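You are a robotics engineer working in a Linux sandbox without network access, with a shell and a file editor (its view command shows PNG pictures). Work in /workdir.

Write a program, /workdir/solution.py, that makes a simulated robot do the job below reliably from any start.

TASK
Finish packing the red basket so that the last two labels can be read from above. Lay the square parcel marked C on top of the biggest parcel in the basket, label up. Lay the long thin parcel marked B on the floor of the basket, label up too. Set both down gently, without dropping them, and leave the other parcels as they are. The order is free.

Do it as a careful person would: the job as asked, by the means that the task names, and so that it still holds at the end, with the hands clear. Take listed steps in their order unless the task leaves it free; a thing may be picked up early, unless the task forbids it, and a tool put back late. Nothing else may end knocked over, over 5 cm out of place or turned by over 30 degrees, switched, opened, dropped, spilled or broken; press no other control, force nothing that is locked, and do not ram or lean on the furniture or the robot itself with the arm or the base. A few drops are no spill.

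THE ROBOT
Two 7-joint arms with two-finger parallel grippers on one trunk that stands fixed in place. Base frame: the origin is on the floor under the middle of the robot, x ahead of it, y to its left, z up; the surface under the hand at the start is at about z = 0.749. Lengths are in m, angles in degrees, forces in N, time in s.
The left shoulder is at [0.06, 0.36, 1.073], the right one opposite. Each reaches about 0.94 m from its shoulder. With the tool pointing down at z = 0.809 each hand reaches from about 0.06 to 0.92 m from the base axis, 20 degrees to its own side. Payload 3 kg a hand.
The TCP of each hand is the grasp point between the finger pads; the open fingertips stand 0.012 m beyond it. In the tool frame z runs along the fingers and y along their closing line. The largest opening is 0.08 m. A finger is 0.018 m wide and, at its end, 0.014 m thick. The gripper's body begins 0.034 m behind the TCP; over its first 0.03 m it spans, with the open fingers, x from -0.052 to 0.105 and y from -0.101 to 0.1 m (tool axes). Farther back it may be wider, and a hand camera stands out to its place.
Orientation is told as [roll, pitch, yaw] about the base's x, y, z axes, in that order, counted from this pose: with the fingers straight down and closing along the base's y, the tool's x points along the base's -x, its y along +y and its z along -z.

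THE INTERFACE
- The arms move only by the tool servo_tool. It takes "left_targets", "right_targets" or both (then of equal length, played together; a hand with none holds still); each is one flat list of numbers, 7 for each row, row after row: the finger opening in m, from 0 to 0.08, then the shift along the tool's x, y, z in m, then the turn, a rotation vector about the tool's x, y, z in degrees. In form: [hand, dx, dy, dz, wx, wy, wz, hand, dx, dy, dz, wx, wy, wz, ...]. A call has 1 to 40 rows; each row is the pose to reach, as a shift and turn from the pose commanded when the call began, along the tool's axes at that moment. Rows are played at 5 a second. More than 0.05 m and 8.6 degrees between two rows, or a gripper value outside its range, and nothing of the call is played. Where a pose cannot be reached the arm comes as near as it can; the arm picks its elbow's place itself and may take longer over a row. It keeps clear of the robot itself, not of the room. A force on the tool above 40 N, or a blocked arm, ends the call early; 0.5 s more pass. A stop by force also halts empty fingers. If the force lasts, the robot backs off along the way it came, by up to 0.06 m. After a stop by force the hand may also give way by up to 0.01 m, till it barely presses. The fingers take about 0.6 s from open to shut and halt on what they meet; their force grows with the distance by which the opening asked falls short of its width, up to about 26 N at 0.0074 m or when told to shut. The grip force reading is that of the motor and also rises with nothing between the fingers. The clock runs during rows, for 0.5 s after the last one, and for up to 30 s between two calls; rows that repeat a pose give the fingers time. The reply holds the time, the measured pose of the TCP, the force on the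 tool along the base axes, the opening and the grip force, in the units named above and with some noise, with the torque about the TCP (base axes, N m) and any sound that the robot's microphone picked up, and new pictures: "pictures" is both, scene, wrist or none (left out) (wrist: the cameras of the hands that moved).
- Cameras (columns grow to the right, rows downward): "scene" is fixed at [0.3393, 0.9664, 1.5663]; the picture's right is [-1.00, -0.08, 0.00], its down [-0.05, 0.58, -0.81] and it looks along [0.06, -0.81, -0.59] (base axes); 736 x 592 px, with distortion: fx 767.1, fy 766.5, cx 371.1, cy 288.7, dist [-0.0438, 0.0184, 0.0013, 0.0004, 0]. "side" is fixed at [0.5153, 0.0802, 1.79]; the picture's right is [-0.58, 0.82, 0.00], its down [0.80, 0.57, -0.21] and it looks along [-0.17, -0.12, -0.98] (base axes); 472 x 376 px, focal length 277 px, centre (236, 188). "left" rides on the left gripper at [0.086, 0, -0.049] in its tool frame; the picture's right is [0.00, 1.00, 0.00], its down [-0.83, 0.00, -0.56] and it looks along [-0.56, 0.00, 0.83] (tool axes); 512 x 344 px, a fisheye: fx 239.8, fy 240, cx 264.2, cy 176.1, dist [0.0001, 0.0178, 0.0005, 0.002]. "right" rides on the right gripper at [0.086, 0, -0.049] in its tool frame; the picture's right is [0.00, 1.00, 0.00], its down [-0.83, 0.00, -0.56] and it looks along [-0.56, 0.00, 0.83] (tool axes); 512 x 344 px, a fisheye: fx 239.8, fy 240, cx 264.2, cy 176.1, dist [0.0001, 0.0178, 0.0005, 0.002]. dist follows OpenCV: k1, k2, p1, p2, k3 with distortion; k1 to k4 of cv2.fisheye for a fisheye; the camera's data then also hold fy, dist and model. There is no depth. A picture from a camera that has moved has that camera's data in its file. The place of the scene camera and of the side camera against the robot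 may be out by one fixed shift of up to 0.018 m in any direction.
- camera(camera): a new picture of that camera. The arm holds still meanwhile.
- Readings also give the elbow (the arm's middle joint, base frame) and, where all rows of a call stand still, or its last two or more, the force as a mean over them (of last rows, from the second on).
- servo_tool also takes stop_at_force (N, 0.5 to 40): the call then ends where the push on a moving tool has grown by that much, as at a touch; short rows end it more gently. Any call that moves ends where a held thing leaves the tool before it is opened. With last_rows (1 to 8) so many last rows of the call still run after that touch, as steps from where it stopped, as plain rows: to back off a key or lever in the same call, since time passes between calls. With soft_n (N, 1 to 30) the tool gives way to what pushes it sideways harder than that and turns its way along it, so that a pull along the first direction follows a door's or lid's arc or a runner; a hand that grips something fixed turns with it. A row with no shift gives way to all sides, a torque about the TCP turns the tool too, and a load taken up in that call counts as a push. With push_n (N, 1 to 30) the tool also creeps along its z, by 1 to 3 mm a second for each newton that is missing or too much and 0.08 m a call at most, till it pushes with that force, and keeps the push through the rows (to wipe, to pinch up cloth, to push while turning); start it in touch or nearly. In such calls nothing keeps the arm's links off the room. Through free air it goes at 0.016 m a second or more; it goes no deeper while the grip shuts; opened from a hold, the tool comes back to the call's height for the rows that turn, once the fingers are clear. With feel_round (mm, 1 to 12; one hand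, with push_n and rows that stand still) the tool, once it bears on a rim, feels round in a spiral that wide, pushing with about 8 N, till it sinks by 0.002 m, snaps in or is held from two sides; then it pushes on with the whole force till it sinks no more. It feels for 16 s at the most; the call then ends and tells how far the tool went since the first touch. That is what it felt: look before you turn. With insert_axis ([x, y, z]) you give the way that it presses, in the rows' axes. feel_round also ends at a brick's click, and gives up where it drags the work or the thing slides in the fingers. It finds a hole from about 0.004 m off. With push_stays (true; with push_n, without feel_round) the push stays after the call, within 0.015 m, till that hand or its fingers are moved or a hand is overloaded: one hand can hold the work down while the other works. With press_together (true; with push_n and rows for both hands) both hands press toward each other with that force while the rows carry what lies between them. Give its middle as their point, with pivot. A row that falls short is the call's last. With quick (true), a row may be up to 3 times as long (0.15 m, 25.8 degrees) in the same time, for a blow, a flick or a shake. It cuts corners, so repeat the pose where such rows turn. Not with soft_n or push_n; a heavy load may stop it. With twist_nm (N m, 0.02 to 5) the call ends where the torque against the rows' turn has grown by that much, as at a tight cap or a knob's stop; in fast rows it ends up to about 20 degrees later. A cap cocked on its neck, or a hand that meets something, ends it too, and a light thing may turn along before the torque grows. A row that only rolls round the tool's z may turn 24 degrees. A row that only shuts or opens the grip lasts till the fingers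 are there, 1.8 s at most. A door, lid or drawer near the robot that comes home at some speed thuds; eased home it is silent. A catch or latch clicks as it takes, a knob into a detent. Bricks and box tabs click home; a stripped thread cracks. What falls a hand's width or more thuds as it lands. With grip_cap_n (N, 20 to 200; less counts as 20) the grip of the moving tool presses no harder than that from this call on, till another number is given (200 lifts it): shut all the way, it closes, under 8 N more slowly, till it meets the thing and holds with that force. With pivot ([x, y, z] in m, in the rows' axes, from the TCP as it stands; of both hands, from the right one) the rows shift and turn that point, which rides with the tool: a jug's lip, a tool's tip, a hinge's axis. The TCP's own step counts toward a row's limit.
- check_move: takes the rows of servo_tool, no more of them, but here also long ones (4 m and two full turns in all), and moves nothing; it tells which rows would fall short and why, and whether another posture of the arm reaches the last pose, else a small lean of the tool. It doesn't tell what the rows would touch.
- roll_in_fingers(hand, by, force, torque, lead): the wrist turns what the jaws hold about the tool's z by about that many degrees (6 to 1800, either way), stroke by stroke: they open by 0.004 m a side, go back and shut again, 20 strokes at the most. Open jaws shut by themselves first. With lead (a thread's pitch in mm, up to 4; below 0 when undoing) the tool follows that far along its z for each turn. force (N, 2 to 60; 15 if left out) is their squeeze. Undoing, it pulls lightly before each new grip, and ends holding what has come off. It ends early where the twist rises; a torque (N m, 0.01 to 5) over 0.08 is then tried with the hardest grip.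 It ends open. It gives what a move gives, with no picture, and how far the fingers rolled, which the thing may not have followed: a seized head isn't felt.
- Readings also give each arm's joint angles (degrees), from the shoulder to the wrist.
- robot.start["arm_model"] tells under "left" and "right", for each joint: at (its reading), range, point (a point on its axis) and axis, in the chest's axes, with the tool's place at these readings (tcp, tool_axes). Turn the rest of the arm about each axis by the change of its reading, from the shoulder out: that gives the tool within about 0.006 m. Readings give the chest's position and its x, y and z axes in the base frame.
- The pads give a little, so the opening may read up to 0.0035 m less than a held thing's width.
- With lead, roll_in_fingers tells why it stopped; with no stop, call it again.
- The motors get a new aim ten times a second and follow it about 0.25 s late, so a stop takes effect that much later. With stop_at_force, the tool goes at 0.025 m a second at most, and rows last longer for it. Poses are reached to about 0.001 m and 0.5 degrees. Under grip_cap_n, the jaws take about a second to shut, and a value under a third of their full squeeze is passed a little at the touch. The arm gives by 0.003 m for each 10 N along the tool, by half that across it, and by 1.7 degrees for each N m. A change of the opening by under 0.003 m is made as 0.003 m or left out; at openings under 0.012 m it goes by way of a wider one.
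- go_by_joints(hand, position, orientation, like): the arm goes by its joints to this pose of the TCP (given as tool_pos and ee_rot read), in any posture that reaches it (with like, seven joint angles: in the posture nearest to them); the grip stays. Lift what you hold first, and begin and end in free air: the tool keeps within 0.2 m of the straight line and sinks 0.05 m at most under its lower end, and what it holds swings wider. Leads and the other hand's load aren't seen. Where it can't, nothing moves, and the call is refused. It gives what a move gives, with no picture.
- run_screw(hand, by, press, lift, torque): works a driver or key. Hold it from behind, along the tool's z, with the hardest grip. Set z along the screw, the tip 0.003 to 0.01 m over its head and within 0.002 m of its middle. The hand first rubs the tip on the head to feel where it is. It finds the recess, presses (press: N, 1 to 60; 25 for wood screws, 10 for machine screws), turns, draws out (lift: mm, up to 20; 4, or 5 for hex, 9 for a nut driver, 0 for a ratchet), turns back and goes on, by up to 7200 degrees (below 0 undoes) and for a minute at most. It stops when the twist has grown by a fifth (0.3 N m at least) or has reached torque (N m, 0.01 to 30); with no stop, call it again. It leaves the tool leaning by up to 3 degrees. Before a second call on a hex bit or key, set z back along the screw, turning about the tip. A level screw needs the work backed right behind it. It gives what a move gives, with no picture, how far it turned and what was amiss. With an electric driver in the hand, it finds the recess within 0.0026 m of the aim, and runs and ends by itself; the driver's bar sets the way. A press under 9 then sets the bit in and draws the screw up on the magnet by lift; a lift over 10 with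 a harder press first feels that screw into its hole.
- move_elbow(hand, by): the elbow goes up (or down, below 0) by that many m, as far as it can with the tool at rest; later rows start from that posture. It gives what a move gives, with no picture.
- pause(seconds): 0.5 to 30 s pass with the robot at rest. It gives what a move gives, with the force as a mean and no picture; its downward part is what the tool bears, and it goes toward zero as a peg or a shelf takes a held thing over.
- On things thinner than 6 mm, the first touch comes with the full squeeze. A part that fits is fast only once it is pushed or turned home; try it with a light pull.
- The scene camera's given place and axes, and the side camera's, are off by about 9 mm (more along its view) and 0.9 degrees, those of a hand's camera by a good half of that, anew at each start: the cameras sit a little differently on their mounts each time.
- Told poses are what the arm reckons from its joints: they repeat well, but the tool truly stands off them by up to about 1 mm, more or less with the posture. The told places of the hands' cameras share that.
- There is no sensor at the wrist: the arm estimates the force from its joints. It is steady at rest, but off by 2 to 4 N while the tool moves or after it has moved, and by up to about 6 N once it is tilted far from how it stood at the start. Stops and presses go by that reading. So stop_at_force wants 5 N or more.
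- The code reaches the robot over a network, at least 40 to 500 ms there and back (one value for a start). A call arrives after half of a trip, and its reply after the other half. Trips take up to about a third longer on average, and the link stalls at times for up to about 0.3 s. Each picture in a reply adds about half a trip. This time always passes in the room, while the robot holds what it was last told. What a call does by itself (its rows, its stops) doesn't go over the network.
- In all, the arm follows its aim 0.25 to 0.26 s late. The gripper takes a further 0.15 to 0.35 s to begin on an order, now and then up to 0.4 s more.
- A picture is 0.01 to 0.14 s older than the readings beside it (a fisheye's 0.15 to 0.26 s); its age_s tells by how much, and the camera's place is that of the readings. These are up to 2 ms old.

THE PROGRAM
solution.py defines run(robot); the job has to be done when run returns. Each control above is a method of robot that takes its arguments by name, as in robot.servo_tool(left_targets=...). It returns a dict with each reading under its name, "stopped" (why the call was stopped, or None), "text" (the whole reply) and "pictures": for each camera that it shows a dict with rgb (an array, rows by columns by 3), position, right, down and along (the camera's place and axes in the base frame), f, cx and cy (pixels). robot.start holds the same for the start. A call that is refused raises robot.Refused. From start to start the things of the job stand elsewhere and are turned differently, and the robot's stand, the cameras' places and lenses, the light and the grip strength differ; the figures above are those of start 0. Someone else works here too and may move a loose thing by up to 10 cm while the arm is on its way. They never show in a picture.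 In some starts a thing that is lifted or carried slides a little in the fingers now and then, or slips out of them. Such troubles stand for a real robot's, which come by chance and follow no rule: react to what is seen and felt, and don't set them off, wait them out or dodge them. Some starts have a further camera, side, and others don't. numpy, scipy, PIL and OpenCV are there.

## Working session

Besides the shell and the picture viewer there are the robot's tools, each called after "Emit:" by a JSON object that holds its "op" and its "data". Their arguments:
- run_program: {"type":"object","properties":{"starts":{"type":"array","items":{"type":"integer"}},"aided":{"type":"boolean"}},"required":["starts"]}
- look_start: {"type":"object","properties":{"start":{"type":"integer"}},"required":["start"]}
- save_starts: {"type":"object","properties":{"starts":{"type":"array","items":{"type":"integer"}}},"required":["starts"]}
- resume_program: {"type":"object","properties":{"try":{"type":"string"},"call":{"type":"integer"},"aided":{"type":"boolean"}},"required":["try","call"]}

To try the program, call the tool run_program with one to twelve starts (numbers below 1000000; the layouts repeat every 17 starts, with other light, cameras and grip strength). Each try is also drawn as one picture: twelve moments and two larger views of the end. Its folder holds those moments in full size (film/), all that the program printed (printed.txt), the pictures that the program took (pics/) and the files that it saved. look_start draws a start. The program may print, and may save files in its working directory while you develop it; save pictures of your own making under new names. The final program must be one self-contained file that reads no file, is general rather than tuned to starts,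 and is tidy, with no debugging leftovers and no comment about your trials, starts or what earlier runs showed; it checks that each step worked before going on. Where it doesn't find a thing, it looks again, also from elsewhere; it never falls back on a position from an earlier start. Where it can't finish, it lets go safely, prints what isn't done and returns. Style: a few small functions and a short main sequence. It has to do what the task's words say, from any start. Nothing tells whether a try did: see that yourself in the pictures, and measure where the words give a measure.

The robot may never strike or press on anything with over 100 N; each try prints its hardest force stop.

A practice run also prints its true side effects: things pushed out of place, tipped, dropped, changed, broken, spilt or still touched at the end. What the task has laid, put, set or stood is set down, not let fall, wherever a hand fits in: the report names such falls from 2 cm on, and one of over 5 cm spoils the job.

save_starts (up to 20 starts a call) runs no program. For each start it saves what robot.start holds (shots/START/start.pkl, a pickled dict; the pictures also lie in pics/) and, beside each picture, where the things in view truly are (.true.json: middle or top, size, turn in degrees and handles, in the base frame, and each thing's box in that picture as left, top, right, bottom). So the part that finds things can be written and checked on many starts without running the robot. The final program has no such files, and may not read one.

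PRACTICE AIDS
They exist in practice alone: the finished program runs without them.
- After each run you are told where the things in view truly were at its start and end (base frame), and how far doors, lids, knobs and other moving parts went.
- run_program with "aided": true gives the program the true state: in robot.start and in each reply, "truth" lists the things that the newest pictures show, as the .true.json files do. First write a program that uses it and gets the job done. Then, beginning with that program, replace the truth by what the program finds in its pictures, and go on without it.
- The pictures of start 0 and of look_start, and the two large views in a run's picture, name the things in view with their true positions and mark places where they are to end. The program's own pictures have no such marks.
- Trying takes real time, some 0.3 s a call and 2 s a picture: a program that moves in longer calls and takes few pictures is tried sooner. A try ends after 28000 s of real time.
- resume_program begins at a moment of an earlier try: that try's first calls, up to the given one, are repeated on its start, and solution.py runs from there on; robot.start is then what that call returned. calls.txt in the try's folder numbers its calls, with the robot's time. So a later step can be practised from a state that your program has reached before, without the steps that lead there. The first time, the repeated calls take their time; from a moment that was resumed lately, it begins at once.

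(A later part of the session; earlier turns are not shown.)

View /tmp/m_scene0.png

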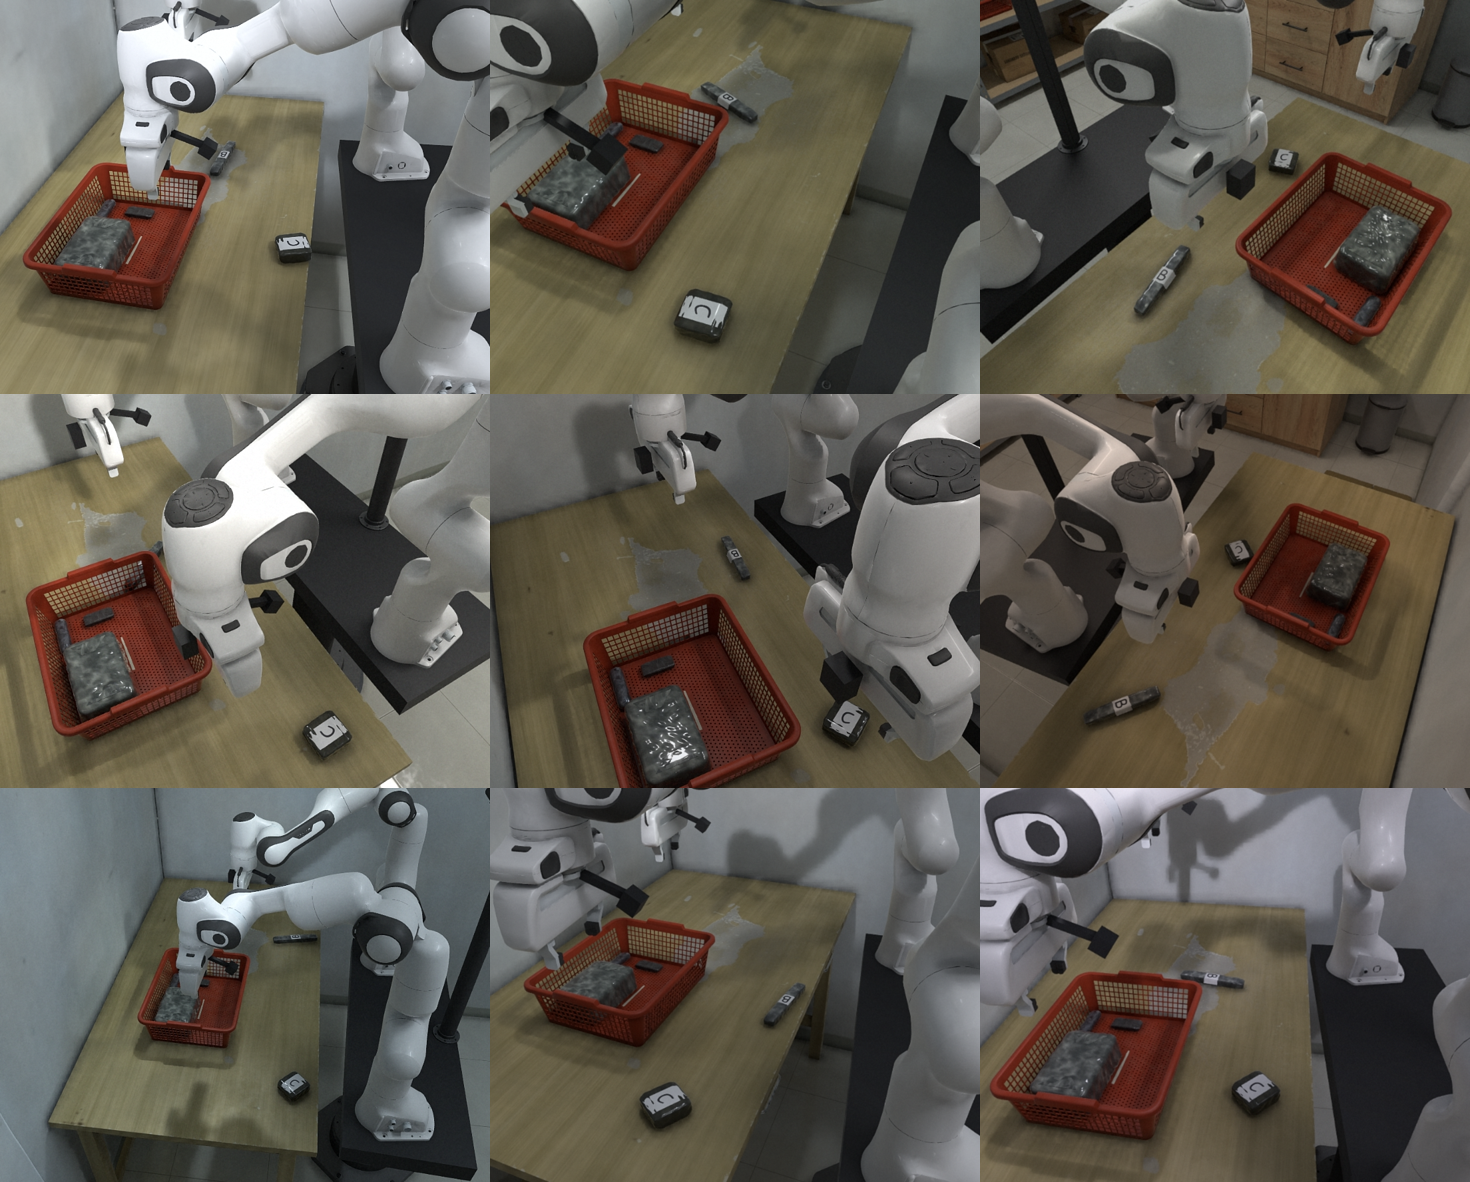

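View /tmp/m_scene1.png

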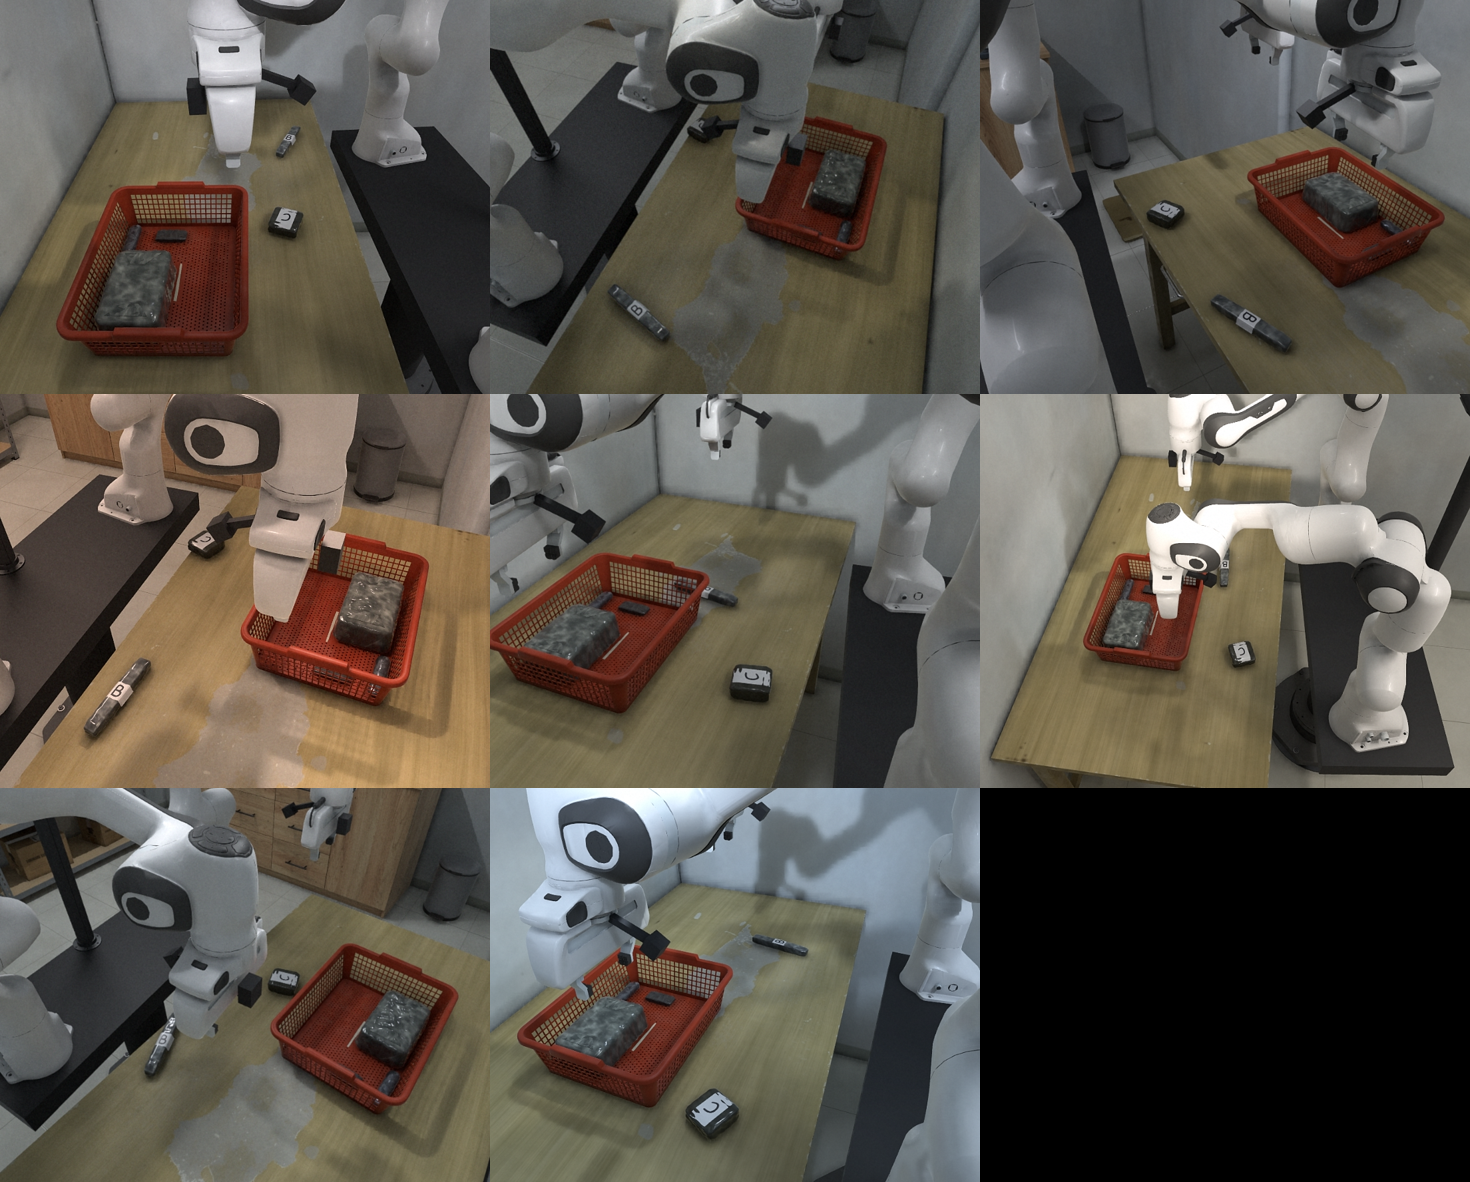

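View /tmp/m_left0.png

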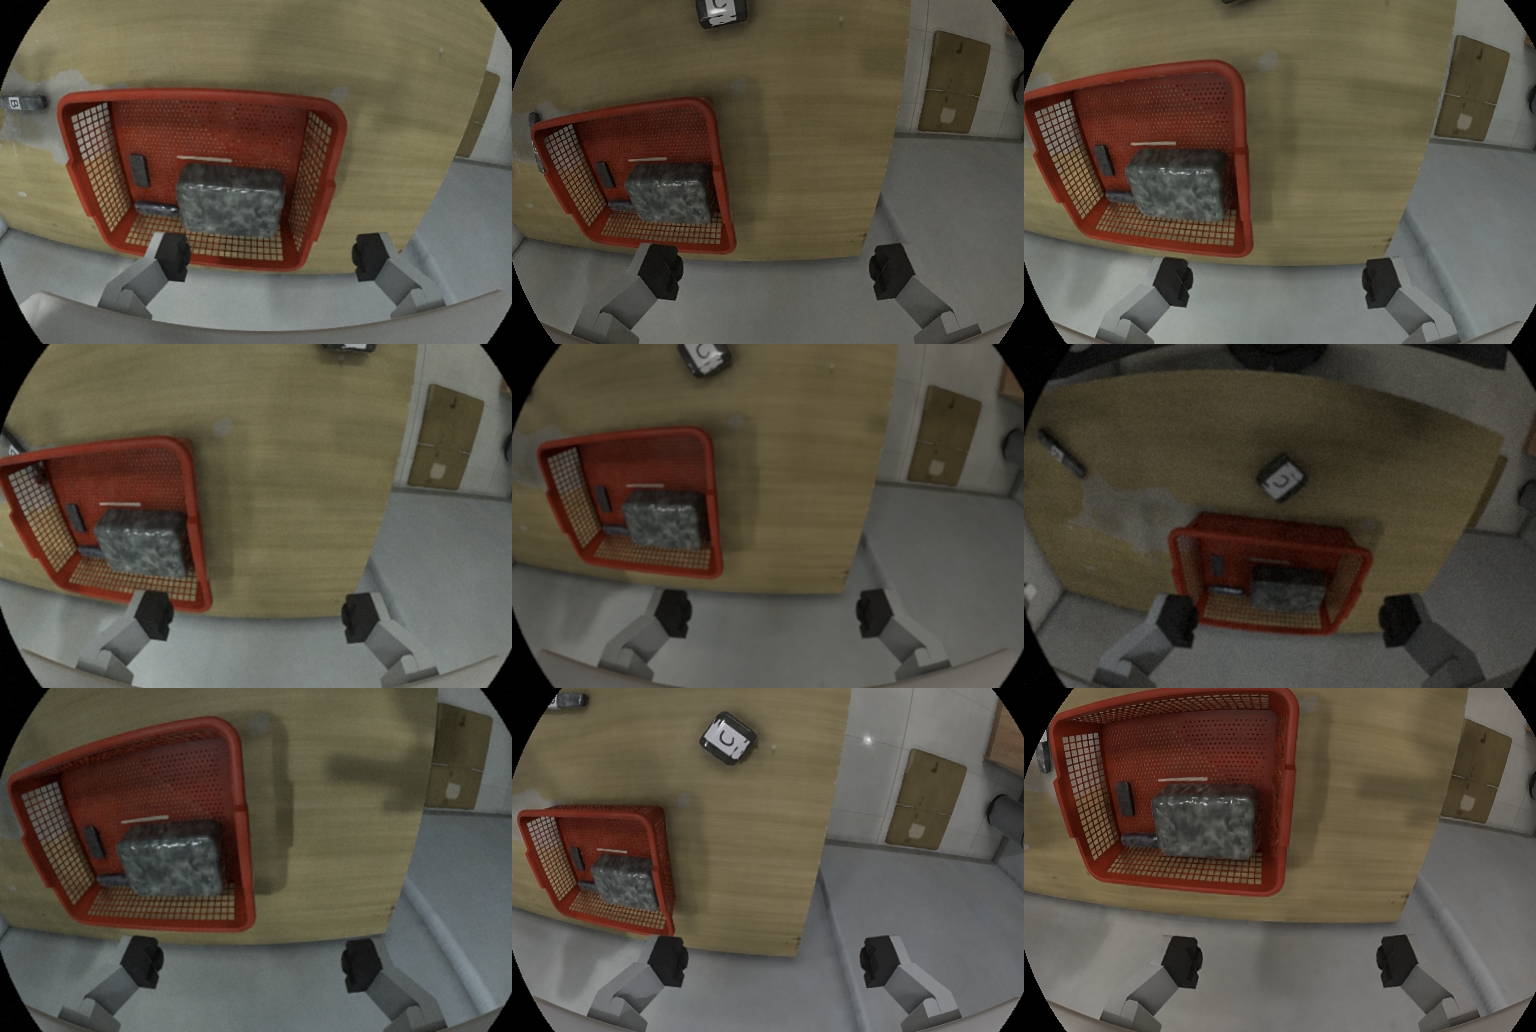

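View /tmp/m_right0.png

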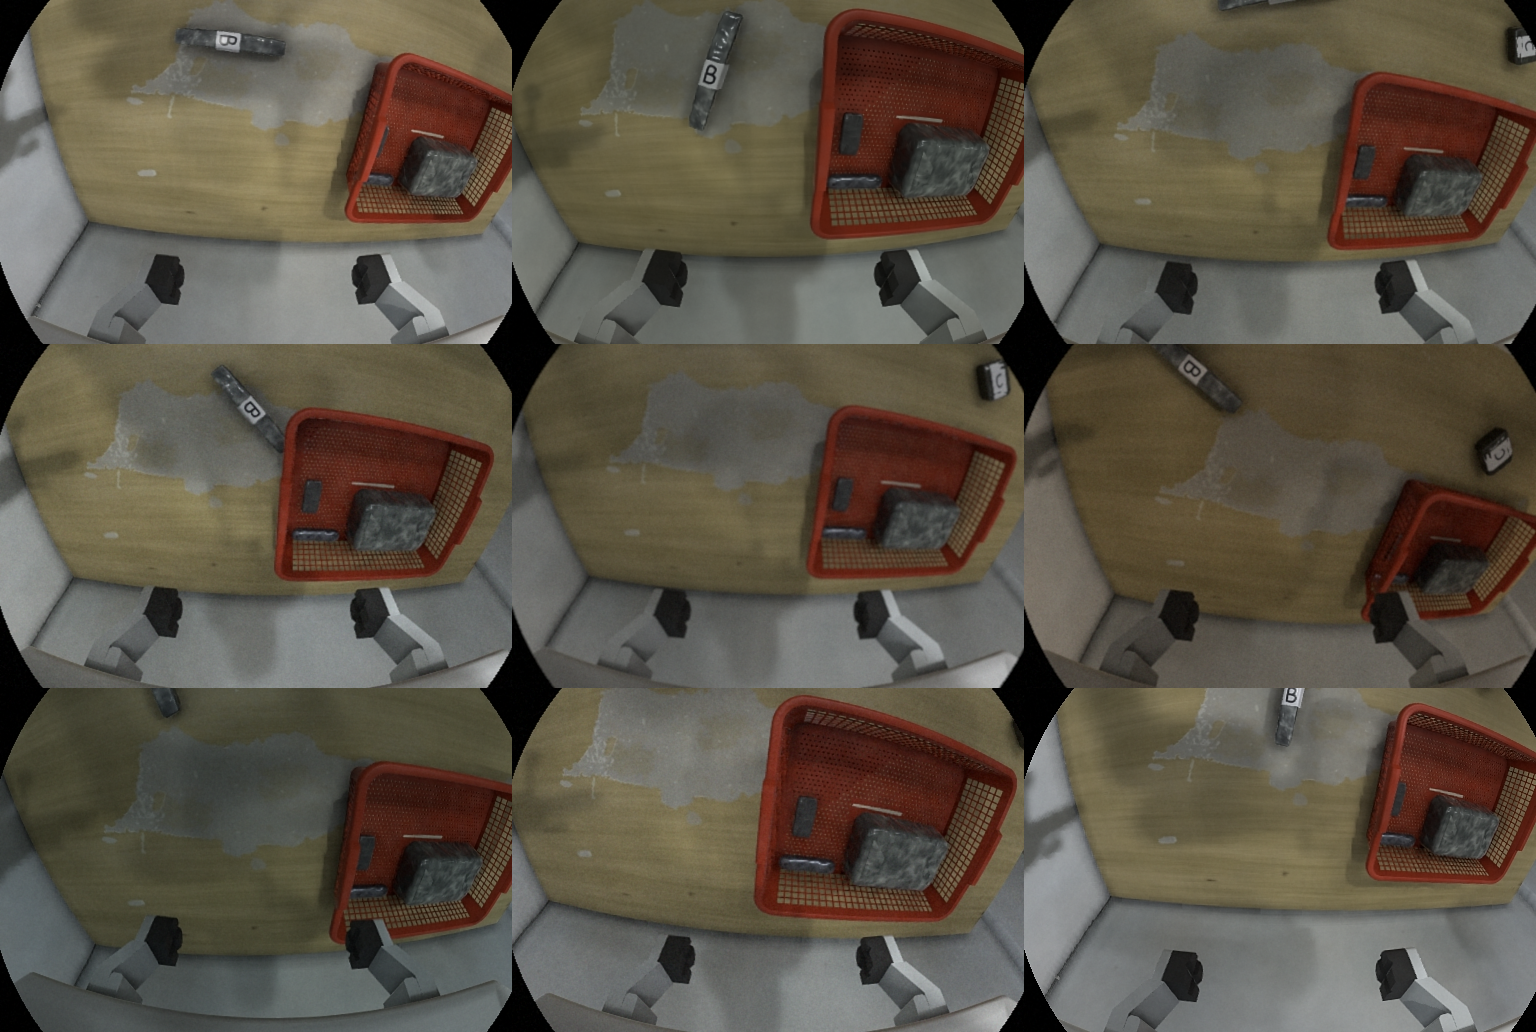

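View /workdir/shots/9/pics/000_scene.png

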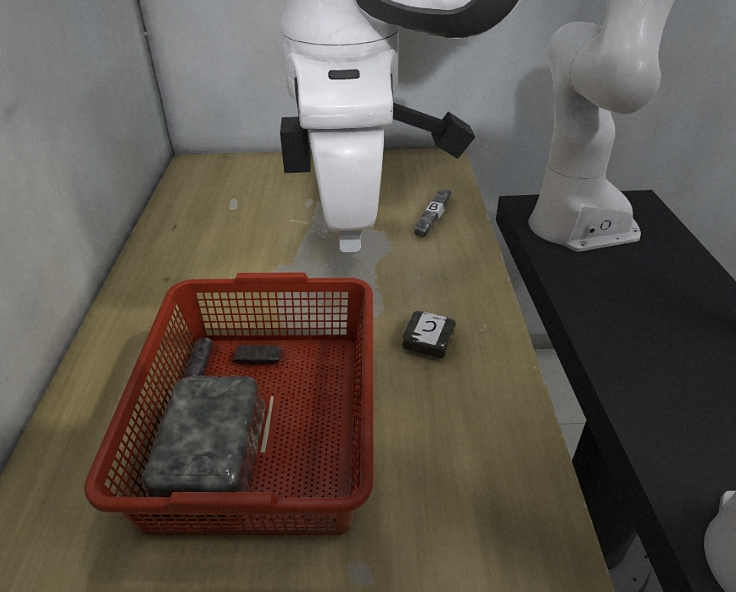

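```bash
mkdir -p /workdir/dev; cd /workdir; cat > dev/base.py <<'E'
import numpy as np, pickle
from scipy.spatial.transform import Rotation as Rot
DOWN = np.diag([-1.0, 1.0, -1.0])
def tool_axes(yaw, lean=0.0, roll=0.0):
    return Rot.from_euler('ZXY', [yaw, roll, lean], degrees=True).as_matrix() @ DOWN
class Arm:
    def __init__(s, robot, side):
        s.robot, s.side, s.state, s.opening = robot, side, robot.start, robot.start[side+'_grip_width']
        s.opening=min(s.opening,0.08)
    @property
    def pos(s): return np.array(s.state[s.side + '_tool_pos'])
    @property
    def axes(s): return Rot.from_euler('xyz', s.state[s.side + '_ee_rot'], degrees=True).as_matrix() @ DOWN
    def move(s, pos, axes=None, step=0.04, **kw):
        axes = s.axes if axes is None else axes
        d = s.axes.T @ (np.array(pos) - s.pos)
        w = Rot.from_matrix(s.axes.T @ axes).as_rotvec(degrees=True)
        n = min(39,int(max(np.linalg.norm(d) / step, np.linalg.norm(w) / 8)) + 1)
        rows = [[s.opening, *(d * k / n), *(w * k / n)] for k in list(range(1, n + 1))+[n]]
        s.state = s.robot.servo_tool(**{s.side + '_targets': [float(v) for r in rows for v in r]}, **kw)
        if s.state['stopped']: print('stopped', s.side, s.state['stopped'])
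        return s.state
    def grip(s, opening, **kw):
        s.opening = opening
        s.state = s.robot.servo_tool(**{s.side + '_targets': [opening, 0, 0, 0, 0, 0, 0] * 3}, **kw)
        return s.state
LOG=[]
def snap(robot, cam, tag):
    r = robot.camera(camera=cam)
    LOG.append((tag, cam, r))
    return r
def dump():
    pickle.dump(LOG, open('log.pkl', 'wb'))
def truth(r, known):
    t = r.get('truth')
    t = t['things'] if isinstance(t, dict) and 'things' in t else t
    for x in t or []:
        if 'centre' in x: known[x['name']] = x
    return known
E
cat > dev/e1.py <<'E'
def run(robot):
    print(robot.start['truth'])
    K = truth(robot.start, {})
    L, R = Arm(robot, 'left'), Arm(robot, 'right')
    R.move([0.38,-0.28,1.12], tool_axes(0,10)); snap(robot,'right','survey')
    L.move([0.38,0.28,1.12], tool_axes(0,10)); r=snap(robot,'left','survey')
    print(r['text'], list(r))
    c = K['square parcel']; p=np.array(c['centre']); yaw=(c['yaw']+90)%180-90
    for h in (0.12,0.05):
        L.move(p+[0,0,h], tool_axes(yaw)); snap(robot,'left','C%g'%h)
    print(L.move(p+[0,0,0.002], tool_axes(yaw), stop_at_force=8)['text']); snap(robot,'left','Cat'); snap(robot,'scene','Cat')
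    print(L.grip(0.0)['text']); snap(robot,'left','Cgrip')
    print(L.move(p+[0,0,0.04])['text']); print(robot.pause(seconds=1)['text'])
    print(L.move(p+[0,0,-0.005],stop_at_force=6)['text'])
    print(L.grip(0.08)['text'])
    L.move(p+[0,0,0.2]); L.move([0.42,0.45,1.05], tool_axes(0)); snap(robot,'scene','hand0')
    L.move([0.42,0.45,1.05], tool_axes(90)); snap(robot,'scene','hand90')
    L.move([0.3,0.55,1.15], tool_axes(0))
    c = K['thin stick parcel']; p=np.array(c['centre']); yaw=(c['yaw']+90)%180-90
    for h in (0.15,0.06):
        R.move(p+[0,0,h], tool_axes(yaw)); snap(robot,'right','B%g'%h)
    q=p+0.06*tool_axes(yaw)[:,0]*-1
    R.move(q+[0,0,0.05]); R.move(q+[0,0,0.004],stop_at_force=8)
    print(R.grip(0.0)['text']); snap(robot,'right','Bgrip')
    print(R.move(q+[0,0,0.04])['text']); print(robot.pause(seconds=2)['text']); r=snap(robot,'right','Blift'); print(r['truth'])
    print(R.move(q+[0,0,-0.005],stop_at_force=6)['text'])
    print(R.grip(0.08)['text'])
    R.move(q+[0,0,0.25])
    b=np.array(K['red basket']['centre'])
    R.move([b[0]-0.0,b[1],1.03], tool_axes(0,20)); snap(robot,'right','basket'); snap(robot,'scene','basket')
    dump()
E
cat dev/base.py dev/e1.py > solution.py
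```

```text
(no output)
```

Emit:
{"op": "run_program", "data": {"starts": [0], "aided": true}}

```text
start 0: the program ran to its end; ended at 67 s after 40 calls; force stops 1, the hardest at 40 N; side effects: none; picture: runs/002_start0/film.png
truly, at the start (base frame, m): square parcel middle [0.303, 0.067, 0.765], turned -167.0 degrees; big parcel middle [0.748, 0.141, 0.785], turned -96.0 degrees; thin stick parcel middle [0.517, -0.316, 0.761], turned -100.0 degrees; red basket top [0.683, 0.093, 0.753], turned -95.0 degrees; red basket middle [0.683, 0.093, 0.809], turned -95.0 degrees; tiny parcel middle [0.696, -0.034, 0.76], turned -6.0 degrees; short roll parcel middle [0.785, -0.021, 0.764], turned -96.0 degrees
truly, at the end (base frame, m): square parcel middle [0.303, 0.067, 0.765], turned -167.0 degrees; big parcel middle [0.748, 0.141, 0.785], turned -96.0 degrees; thin stick parcel middle [0.517, -0.316, 0.761], turned -100.0 degrees; red basket top [0.683, 0.093, 0.753], turned -95.0 degrees; red basket middle [0.683, 0.093, 0.809], turned -95.0 degrees; tiny parcel middle [0.696, -0.034, 0.76], turned -6.0 degrees; short roll parcel middle [0.785, -0.021, 0.764], turned -96.0 degrees
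truly, parts that move: left drawer of the table slides from 0 (shut) to 310 (open) mm: 0 at the start, 0 to 0 on the way, 0 at the end; right drawer of the table slides from 0 (shut) to 310 (open) mm: 0 at the start, 0 to 0 on the way, 0 at the end
.0, 0.31]}, {'name': 'tiny parcel', 'centre': [0.696, -0.034, 0.76], 'size': [0.073, 0.033, 0.014], 'yaw': -6.0, 'tilt': 180, 'foot_top_z': [0.753, 0.767]}, {'name': 'short roll parcel', 'centre': [0.785, -0.021, 0.764], 'size': [0.107, 0.029, 0.022], 'yaw': -96.0, 'tilt': 180, 'foot_top_z': [0.753, 0.775]}, {'name': 'red basket', 'centre': [0.683, 0.093, 0.809], 'size': [0.394, 0.314, 0.12], 'yaw': -95.0, 'tilt': 0, 'foot_top_z': [0.749, 0.869]}]
stopped right stopped in row 3 (right hand): the force on the tool changed by as much as was asked; the commanded pose now lies on the row's line, as far along as the tool got
time_s: 57.4
left_tool_pos: [0.2997, 0.5503, 1.1499]
left_ee_rot: [0.1, 0.1, 0.2]
left_wrist_force: [-0.5, 0.5, 1.0]
left_wrist_torque: [-0.1, -0.07, 0.21]
left_grip_width: 0.0801
left_finger_force: 0.0
left_joint angles: [-10.5, -50.7, -20.5, 147.3, -16.0, 81.8, -21.4]
left_elbow: [-0.1371, 0.3531, 1.3331]
right_tool_pos: [0.5278, -0.2563, 0.7649]
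right_ee_rot: [0.2, -0.1, 80.1]
right_wrist_force: [-0.7, 1.2, -0.6]
right_wrist_torque: [-0.17, 0.13, 0.13]
right_grip_width: 0.0288
right_finger_force: 26.1
right_joint angles: [18.1, 25.9, -4.4, 139.0, 7.7, 15.5, -73.3]
right_elbow: [0.2639, -0.3001, 1.3209]
right joints allow a turn about the tool's z of: [230.0, -190.0]
chest position: [-0.0, 0.0001, 1.0731]
chest axes: [[1.0, 0.0, 0.0], [0.0, 1.0, 0.0], [0.0, 0.0, 1.0]]
stops so far: 1, the hardest at 40 N
stopped in row 3 (right hand): the force on the tool changed by as much as was asked; the commanded pose now lies on the row's line, as far along as the tool got
time_s: 59.9
left_tool_pos: [0.2998, 0.5502, 1.1498]
left_ee_rot: [0.1, 0.1, 0.2]
left_wrist_force: [-0.4, 0.6, 0.9]
left_mean force: [-0.48, 0.59, 0.94]
left_wrist_torque: [-0.1, -0.05, 0.19]
left_grip_width: 0.0801
left_finger_force: 0.1
left_joint angles: [-10.5, -50.7, -20.5, 147.3, -16.0, 81.8, -21.4]
left_elbow: [-0.1371, 0.3531, 1.3331]
right_tool_pos: [0.5278, -0.2564, 0.7649]
right_ee_rot: [0.2, -0.1, 80.0]
right_wrist_force: [-0.5, 1.2, -0.9]
right_mean force: [-0.47, 1.31, -0.9]
right_wrist_torque: [-0.21, 0.12, 0.14]
right_grip_width: 0.0801
right_finger_force: 0.0
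right_joint angles: [18.0, 25.9, -4.3, 139.0, 7.7, 15.5, -73.3]
right_elbow: [0.2639, -0.3001, 1.3209]
right joints allow a turn about the tool's z of: [230.0, -190.0]
chest position: [-0.0, 0.0001, 1.0731]
chest axes: [[1.0, 0.0, 0.0], [0.0, 1.0, 0.0], [0.0, 0.0, 1.0]]
stops so far: 1, the hardest at 40 N
```

```bash
cd /workdir; ls runs/002_start0 runs/002_start0/pics; cat runs/002_start0/calls.txt | cut -c1-250; grep -v "chest\|elbow\|joint" runs/002_start0/printed.txt | cut -c1-400 | head -130
```

```text
runs/002_start0:
calls.txt
film
film.png
log.pkl
pics
printed.txt
solution.py

runs/002_start0/pics:
000_left.json
000_left.png
000_right.json
000_right.png
000_scene.json
000_scene.png
000_side.json
000_side.png
002_right.json
002_right.png
004_left.json
004_left.png
007_left.json
007_left.png
009_left.json
009_left.png
012_left.json
012_left.png
013_scene.json
013_scene.png
015_left.json
015_left.png
024_scene.json
024_scene.png
026_scene.json
026_scene.png
030_right.json
030_right.png
032_right.json
032_right.png
037_right.json
037_right.png
041_right.json
041_right.png
048_right.json
048_right.png
049_scene.json
049_scene.png
1 2.1 s servo_tool
2 2.4 s camera
3 4.8 s servo_tool
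4 5.1 s camera
5 8.1 s servo_tool
6 8.4 s camera
7 10.0 s servo_tool
8 10.3 s camera
9 13.5 s servo_tool
10 13.8 s camera
11 14.3 s camera
12 16.3 s servo_tool
13 16.6 s camera
14 18.0 s servo_tool
15 19.9 s pause
16 22.5 s servo_tool
17 24.4 s servo_tool
18 26.4 s servo_tool
19 29.6 s servo_tool
20 29.9 s camera
21 33.5 s servo_tool
22 33.8 s camera
23 37.4 s servo_tool
24 40.7 s servo_tool
25 41.0 s camera
26 42.8 s servo_tool
27 43.1 s camera
28 44.7 s servo_tool
29 47.6 s servo_tool
30 49.6 s servo_tool
31 49.9 s camera
32 51.4 s servo_tool
33 54.2 s pause
34 54.5 s camera
35 57.4 s servo_tool
36 59.9 s servo_tool
37 62.4 s servo_tool
38 65.6 s servo_tool
39 66.0 s camera
40 66.5 s camera
[{'name': 'square parcel', 'centre': [0.303, 0.067, 0.765], 'size': [0.077, 0.073, 0.032], 'yaw': -167.0, 'tilt': 0, 'foot_top_z': [0.749, 0.781]}, {'name': 'big parcel', 'centre': [0.748, 0.141, 0.785], 'size': [0.19, 0.126, 0.064], 'yaw': -96.0, 'tilt': 180, 'foot_top_z': [0.753, 0.817]}, {'name': 'thin stick parcel', 'centre': [0.517, -0.316, 0.761], 'size': [0.183, 0.029, 0.024], 'yaw': -100.0
taken ['stopped', 'text', 'taken', 'truth', 'pictures']
time_s: 13.5
left_tool_pos: [0.3025, 0.0666, 0.7671]
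left_ee_rot: [0.0, -0.1, 13.1]
left_wrist_force: [-1.6, -0.4, -0.2]
left_wrist_torque: [0.01, 0.01, 0.17]
left_grip_width: 0.0801
left_finger_force: 0.1
right_tool_pos: [0.38, -0.2797, 1.1192]
right_ee_rot: [-0.2, 10.1, -0.1]
right_wrist_force: [1.4, 0.4, -3.1]
right_wrist_torque: [-0.26, 0.2, 0.19]
right_grip_width: 0.0801
right_finger_force: 0.1
time_s: 16.3
left_tool_pos: [0.3025, 0.0666, 0.7672]
left_ee_rot: [0.0, -0.1, 13.1]
left_wrist_force: [-1.6, -0.3, -0.2]
left_mean force: [-1.62, -0.34, -0.02]
left_wrist_torque: [0.02, 0.02, 0.18]
left_grip_width: 0.0732
left_finger_force: 25.7
right_tool_pos: [0.38, -0.2796, 1.1192]
right_ee_rot: [-0.2, 10.1, -0.1]
right_wrist_force: [1.5, 0.4, -3.0]
right_mean force: [1.45, 0.35, -3.09]
right_wrist_torque: [-0.24, 0.21, 0.16]
right_grip_width: 0.0801
right_finger_force: 0.0
time_s: 18.0
left_tool_pos: [0.3037, 0.0676, 0.8051]
left_ee_rot: [0.1, 0.0, 13.1]
left_wrist_force: [-0.5, -1.4, -2.8]
left_wrist_torque: [0.01, 0.17, 0.1]
left_grip_width: 0.0732
left_finger_force: 25.8
right_tool_pos: [0.3804, -0.28, 1.1196]
right_ee_rot: [-0.2, 10.1, -0.1]
right_wrist_force: [1.1, 0.2, -2.2]
right_wrist_torque: [-0.16, 0.26, 0.19]
right_grip_width: 0.0801
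right_finger_force: 0.1
time_s: 19.9
left_tool_pos: [0.3038, 0.0675, 0.8052]
left_ee_rot: [0.0, -0.1, 13.1]
left_wrist_force: [-0.5, -1.2, -2.7]
left_mean force: [-0.56, -1.23, -2.76]
left_wrist_torque: [0.0, 0.19, 0.12]
left_grip_width: 0.0732
left_finger_force: 26.3
right_tool_pos: [0.3803, -0.2799, 1.1197]
right_ee_rot: [-0.2, 10.1, -0.1]
right_wrist_force: [0.9, 0.3, -2.1]
right_mean force: [0.97, 0.28, -2.03]
right_wrist_torque: [-0.16, 0.23, 0.18]
right_grip_width: 0.0801
right_finger_force: 0.0
stopped left stopped in row 2 (left hand): the force on the tool passed its limit at 40 N (the readings are from after the stop); the commanded pose is now the measured one
time_s: 22.5
left_tool_pos: [0.303, 0.0666, 0.767]
left_ee_rot: [0.1, -0.1, 13.1]
left_wrist_force: [0.6, -0.7, 0.2]
left_wrist_torque: [0.02, 0.04, 0.08]
left_grip_width: 0.0732
left_finger_force: 25.8
right_tool_pos: [0.3804, -0.2798, 1.1196]
right_ee_rot: [-0.2, 10.1, -0.1]
right_wrist_force: [2.0, 0.7, -2.3]
right_wrist_torque: [-0.18, 0.42, 0.18]
right_grip_width: 0.0801
right_finger_force: 0.1
stops so far: 1, the hardest at 40 N
stopped in row 2 (left hand): the force on the tool passed its limit at 40 N (the readings are from after the stop); the commanded pose is now the measured one
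time_s: 24.4
left_tool_pos: [0.3031, 0.0665, 0.7671]
left_ee_rot: [0.0, -0.1, 13.1]
left_wrist_force: [0.6, -0.7, 0.8]
left_mean force: [0.64, -0.66, 0.72]
left_wrist_torque: [0.01, 0.05, 0.06]
left_grip_width: 0.0801
left_finger_force: 0.0
right_tool_pos: [0.3803, -0.2798, 1.1197]
right_ee_rot: [-0.2, 10.1, -0.1]
right_wrist_force: [1.9, 0.8, -2.3]
right_mean force: [1.9, 0.78, -2.29]
right_wrist_torque: [-0.19, 0.45, 0.17]
right_grip_width: 0.0801
right_finger_force: 0.1
stops so far: 1, the hardest at 40 N
time_s: 49.6
left_tool_pos: [0.2998, 0.5502, 1.1498]
left_ee_rot: [0.1, 0.1, 0.2]
left_wrist_force: [1.7, -0.4, -0.1]
left_mean force: [1.72, -0.37, -0.1]
left_wrist_torque: [-0.01, 0.14, 0.1]
left_grip_width: 0.0801
left_finger_force: 0.1
right_tool_pos: [0.5277, -0.2572, 0.765]
right_ee_rot: [0.2, 0.0, 80.1]
right_wrist_force: [-0.5, -0.9, -1.4]
right_mean force: [-0.44, -1.06, -1.28]
right_wrist_torque: [0.14, -0.17, -0.01]
right_grip_width: 0.0288
right_finger_force: 26.1
stops so far: 1, the hardest at 40 N
time_s: 51.4
left_tool_pos: [0.2998, 0.5503, 1.1498]
left_ee_rot: [0.1, 0.1, 0.2]
left_wrist_force: [1.1, 0.8, 0.0]
left_wrist_torque: [-0.06, 0.06, 0.08]
left_grip_width: 0.0801
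left_finger_force: 0.0
right_tool_pos: [0.528, -0.2572, 0.8009]
right_ee_rot: [0.2, 0.0, 80.0]
right_wrist_force: [0.6, 0.0, -1.1]
right_wrist_torque: [0.09, 0.05, 0.05]
right_grip_width: 0.0288
right_finger_force: 26.0
stops so far: 1, the hardest at 40 N
time_s: 54.2
left_tool_pos: [0.2998, 0.5503, 1.1498]
left_ee_rot: [0.1, 0.1, 0.2]
left_wrist_force: [1.0, 0.8, 0.1]
left_mean force: [1.0, 0.78, 0.05]
left_wrist_torque: [-0.07, 0.05, 0.07]
left_grip_width: 0.0801
left_finger_force: 0.0
right_tool_pos: [0.528, -0.2571, 0.8009]
right_ee_rot: [0.2, 0.0, 80.1]
```

View /workdir/runs/002_start0/film.png

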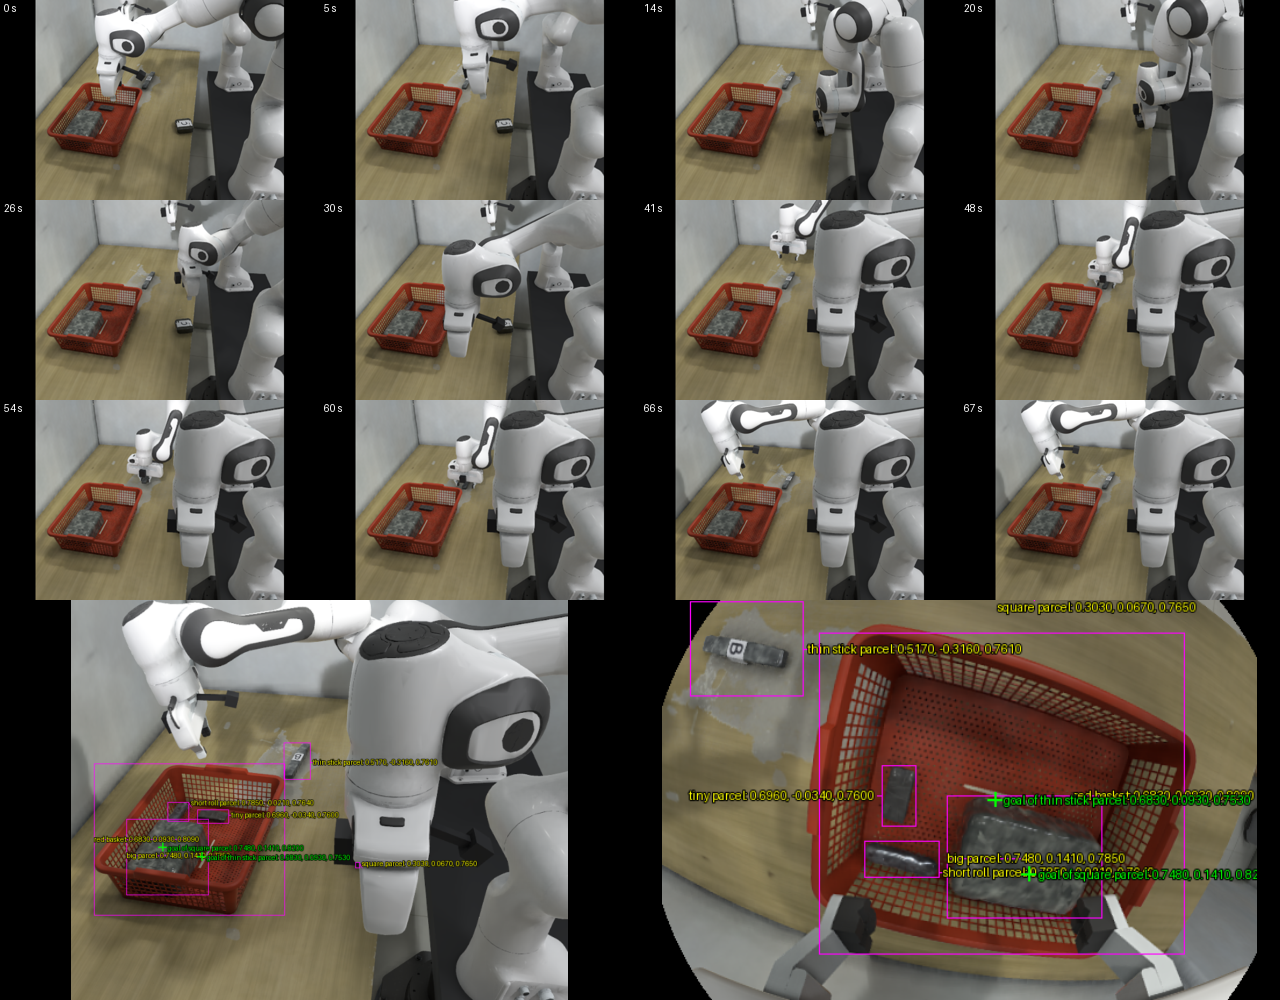

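```bash
cd /workdir; cat > dev/mont.py <<'E'
import pickle,sys,numpy as np,cv2
L=pickle.load(open(sys.argv[1],'rb'))
ims=[]
for tag,cam,r in L:
    if cam in sys.argv[2].split(','):
        p=r['pictures'][cam]; im=p['rgb'][...,::-1].copy(); cv2.putText(im,tag,(5,20),0,0.6,(0,255,255),1); ims.append(im); print(tag,cam,p['position'],p['along'],p['right'],p['age_s'])
n=int(sys.argv[3]) if len(sys.argv)>3 else 3
while len(ims)%n: ims.append(0*ims[0])
cv2.imwrite('/tmp/m.png',np.vstack([np.hstack(ims[i:i+n]) for i in range(0,len(ims),n)]))
E
python3 dev/mont.py runs/002_start0/log.pkl scene 2; cp /tmp/m.png /tmp/m2.png; python3 dev/mont.py runs/002_start0/log.pkl left,right
```

```text
Cat scene [0.3393 0.9664 1.5663] [ 0.0644 -0.8076 -0.5862] [-0.9968 -0.0795  0.    ] 0.047
hand0 scene [0.3393 0.9664 1.5663] [ 0.0644 -0.8076 -0.5862] [-0.9968 -0.0795  0.    ] 0.029
hand90 scene [0.3393 0.9664 1.5663] [ 0.0644 -0.8076 -0.5862] [-0.9968 -0.0795  0.    ] 0.046
basket scene [0.3393 0.9664 1.5663] [ 0.0644 -0.8076 -0.5862] [-0.9968 -0.0795  0.    ] 0.031
survey right [ 0.3028 -0.2781  1.183 ] [ 0.4088 -0.0034 -0.9126] [ 3.0e-04  1.0e+00 -3.5e-03] 0.188
survey left [0.3037 0.2802 1.1826] [ 0.4102  0.0014 -0.912 ] [0.0043 1.     0.0035] 0.227
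C0.12 left [0.2205 0.0469 0.9343] [ 0.5489  0.1259 -0.8264] [-0.2274  0.9738 -0.0026] 0.213
C0.05 left [0.2196 0.0477 0.8634] [ 0.549   0.1275 -0.826 ] [-2.260e-01  9.742e-01  1.000e-04] 0.215
Cat left [0.2188 0.047  0.8156] [ 0.5489  0.1278 -0.8262] [-2.261e-01  9.741e-01  5.000e-04] 0.197
Cgrip left [0.2188 0.047  0.8156] [ 0.549   0.1279 -0.826 ] [-2.263e-01  9.740e-01  5.000e-04] 0.206
B0.15 right [ 0.5003 -0.4025  0.9605] [ 0.1009  0.5546 -0.8259] [-0.985   0.1725 -0.0045] 0.212
B0.06 right [ 0.5013 -0.4016  0.8705] [ 0.0941  0.554  -0.8272] [-0.9849  0.1728  0.0037] 0.197
Bgrip right [ 0.512  -0.3425  0.8141] [ 0.0949  0.5543 -0.8269] [-0.9848  0.1734  0.0031] 0.192
Blift right [ 0.5123 -0.3428  0.8501] [ 0.0946  0.5551 -0.8265] [-0.985   0.1728  0.0032] 0.186
basket right [0.5952 0.0337 1.1   ] [ 0.2769  0.0791 -0.9576] [-0.1821  0.9829  0.0286] 0.199
```

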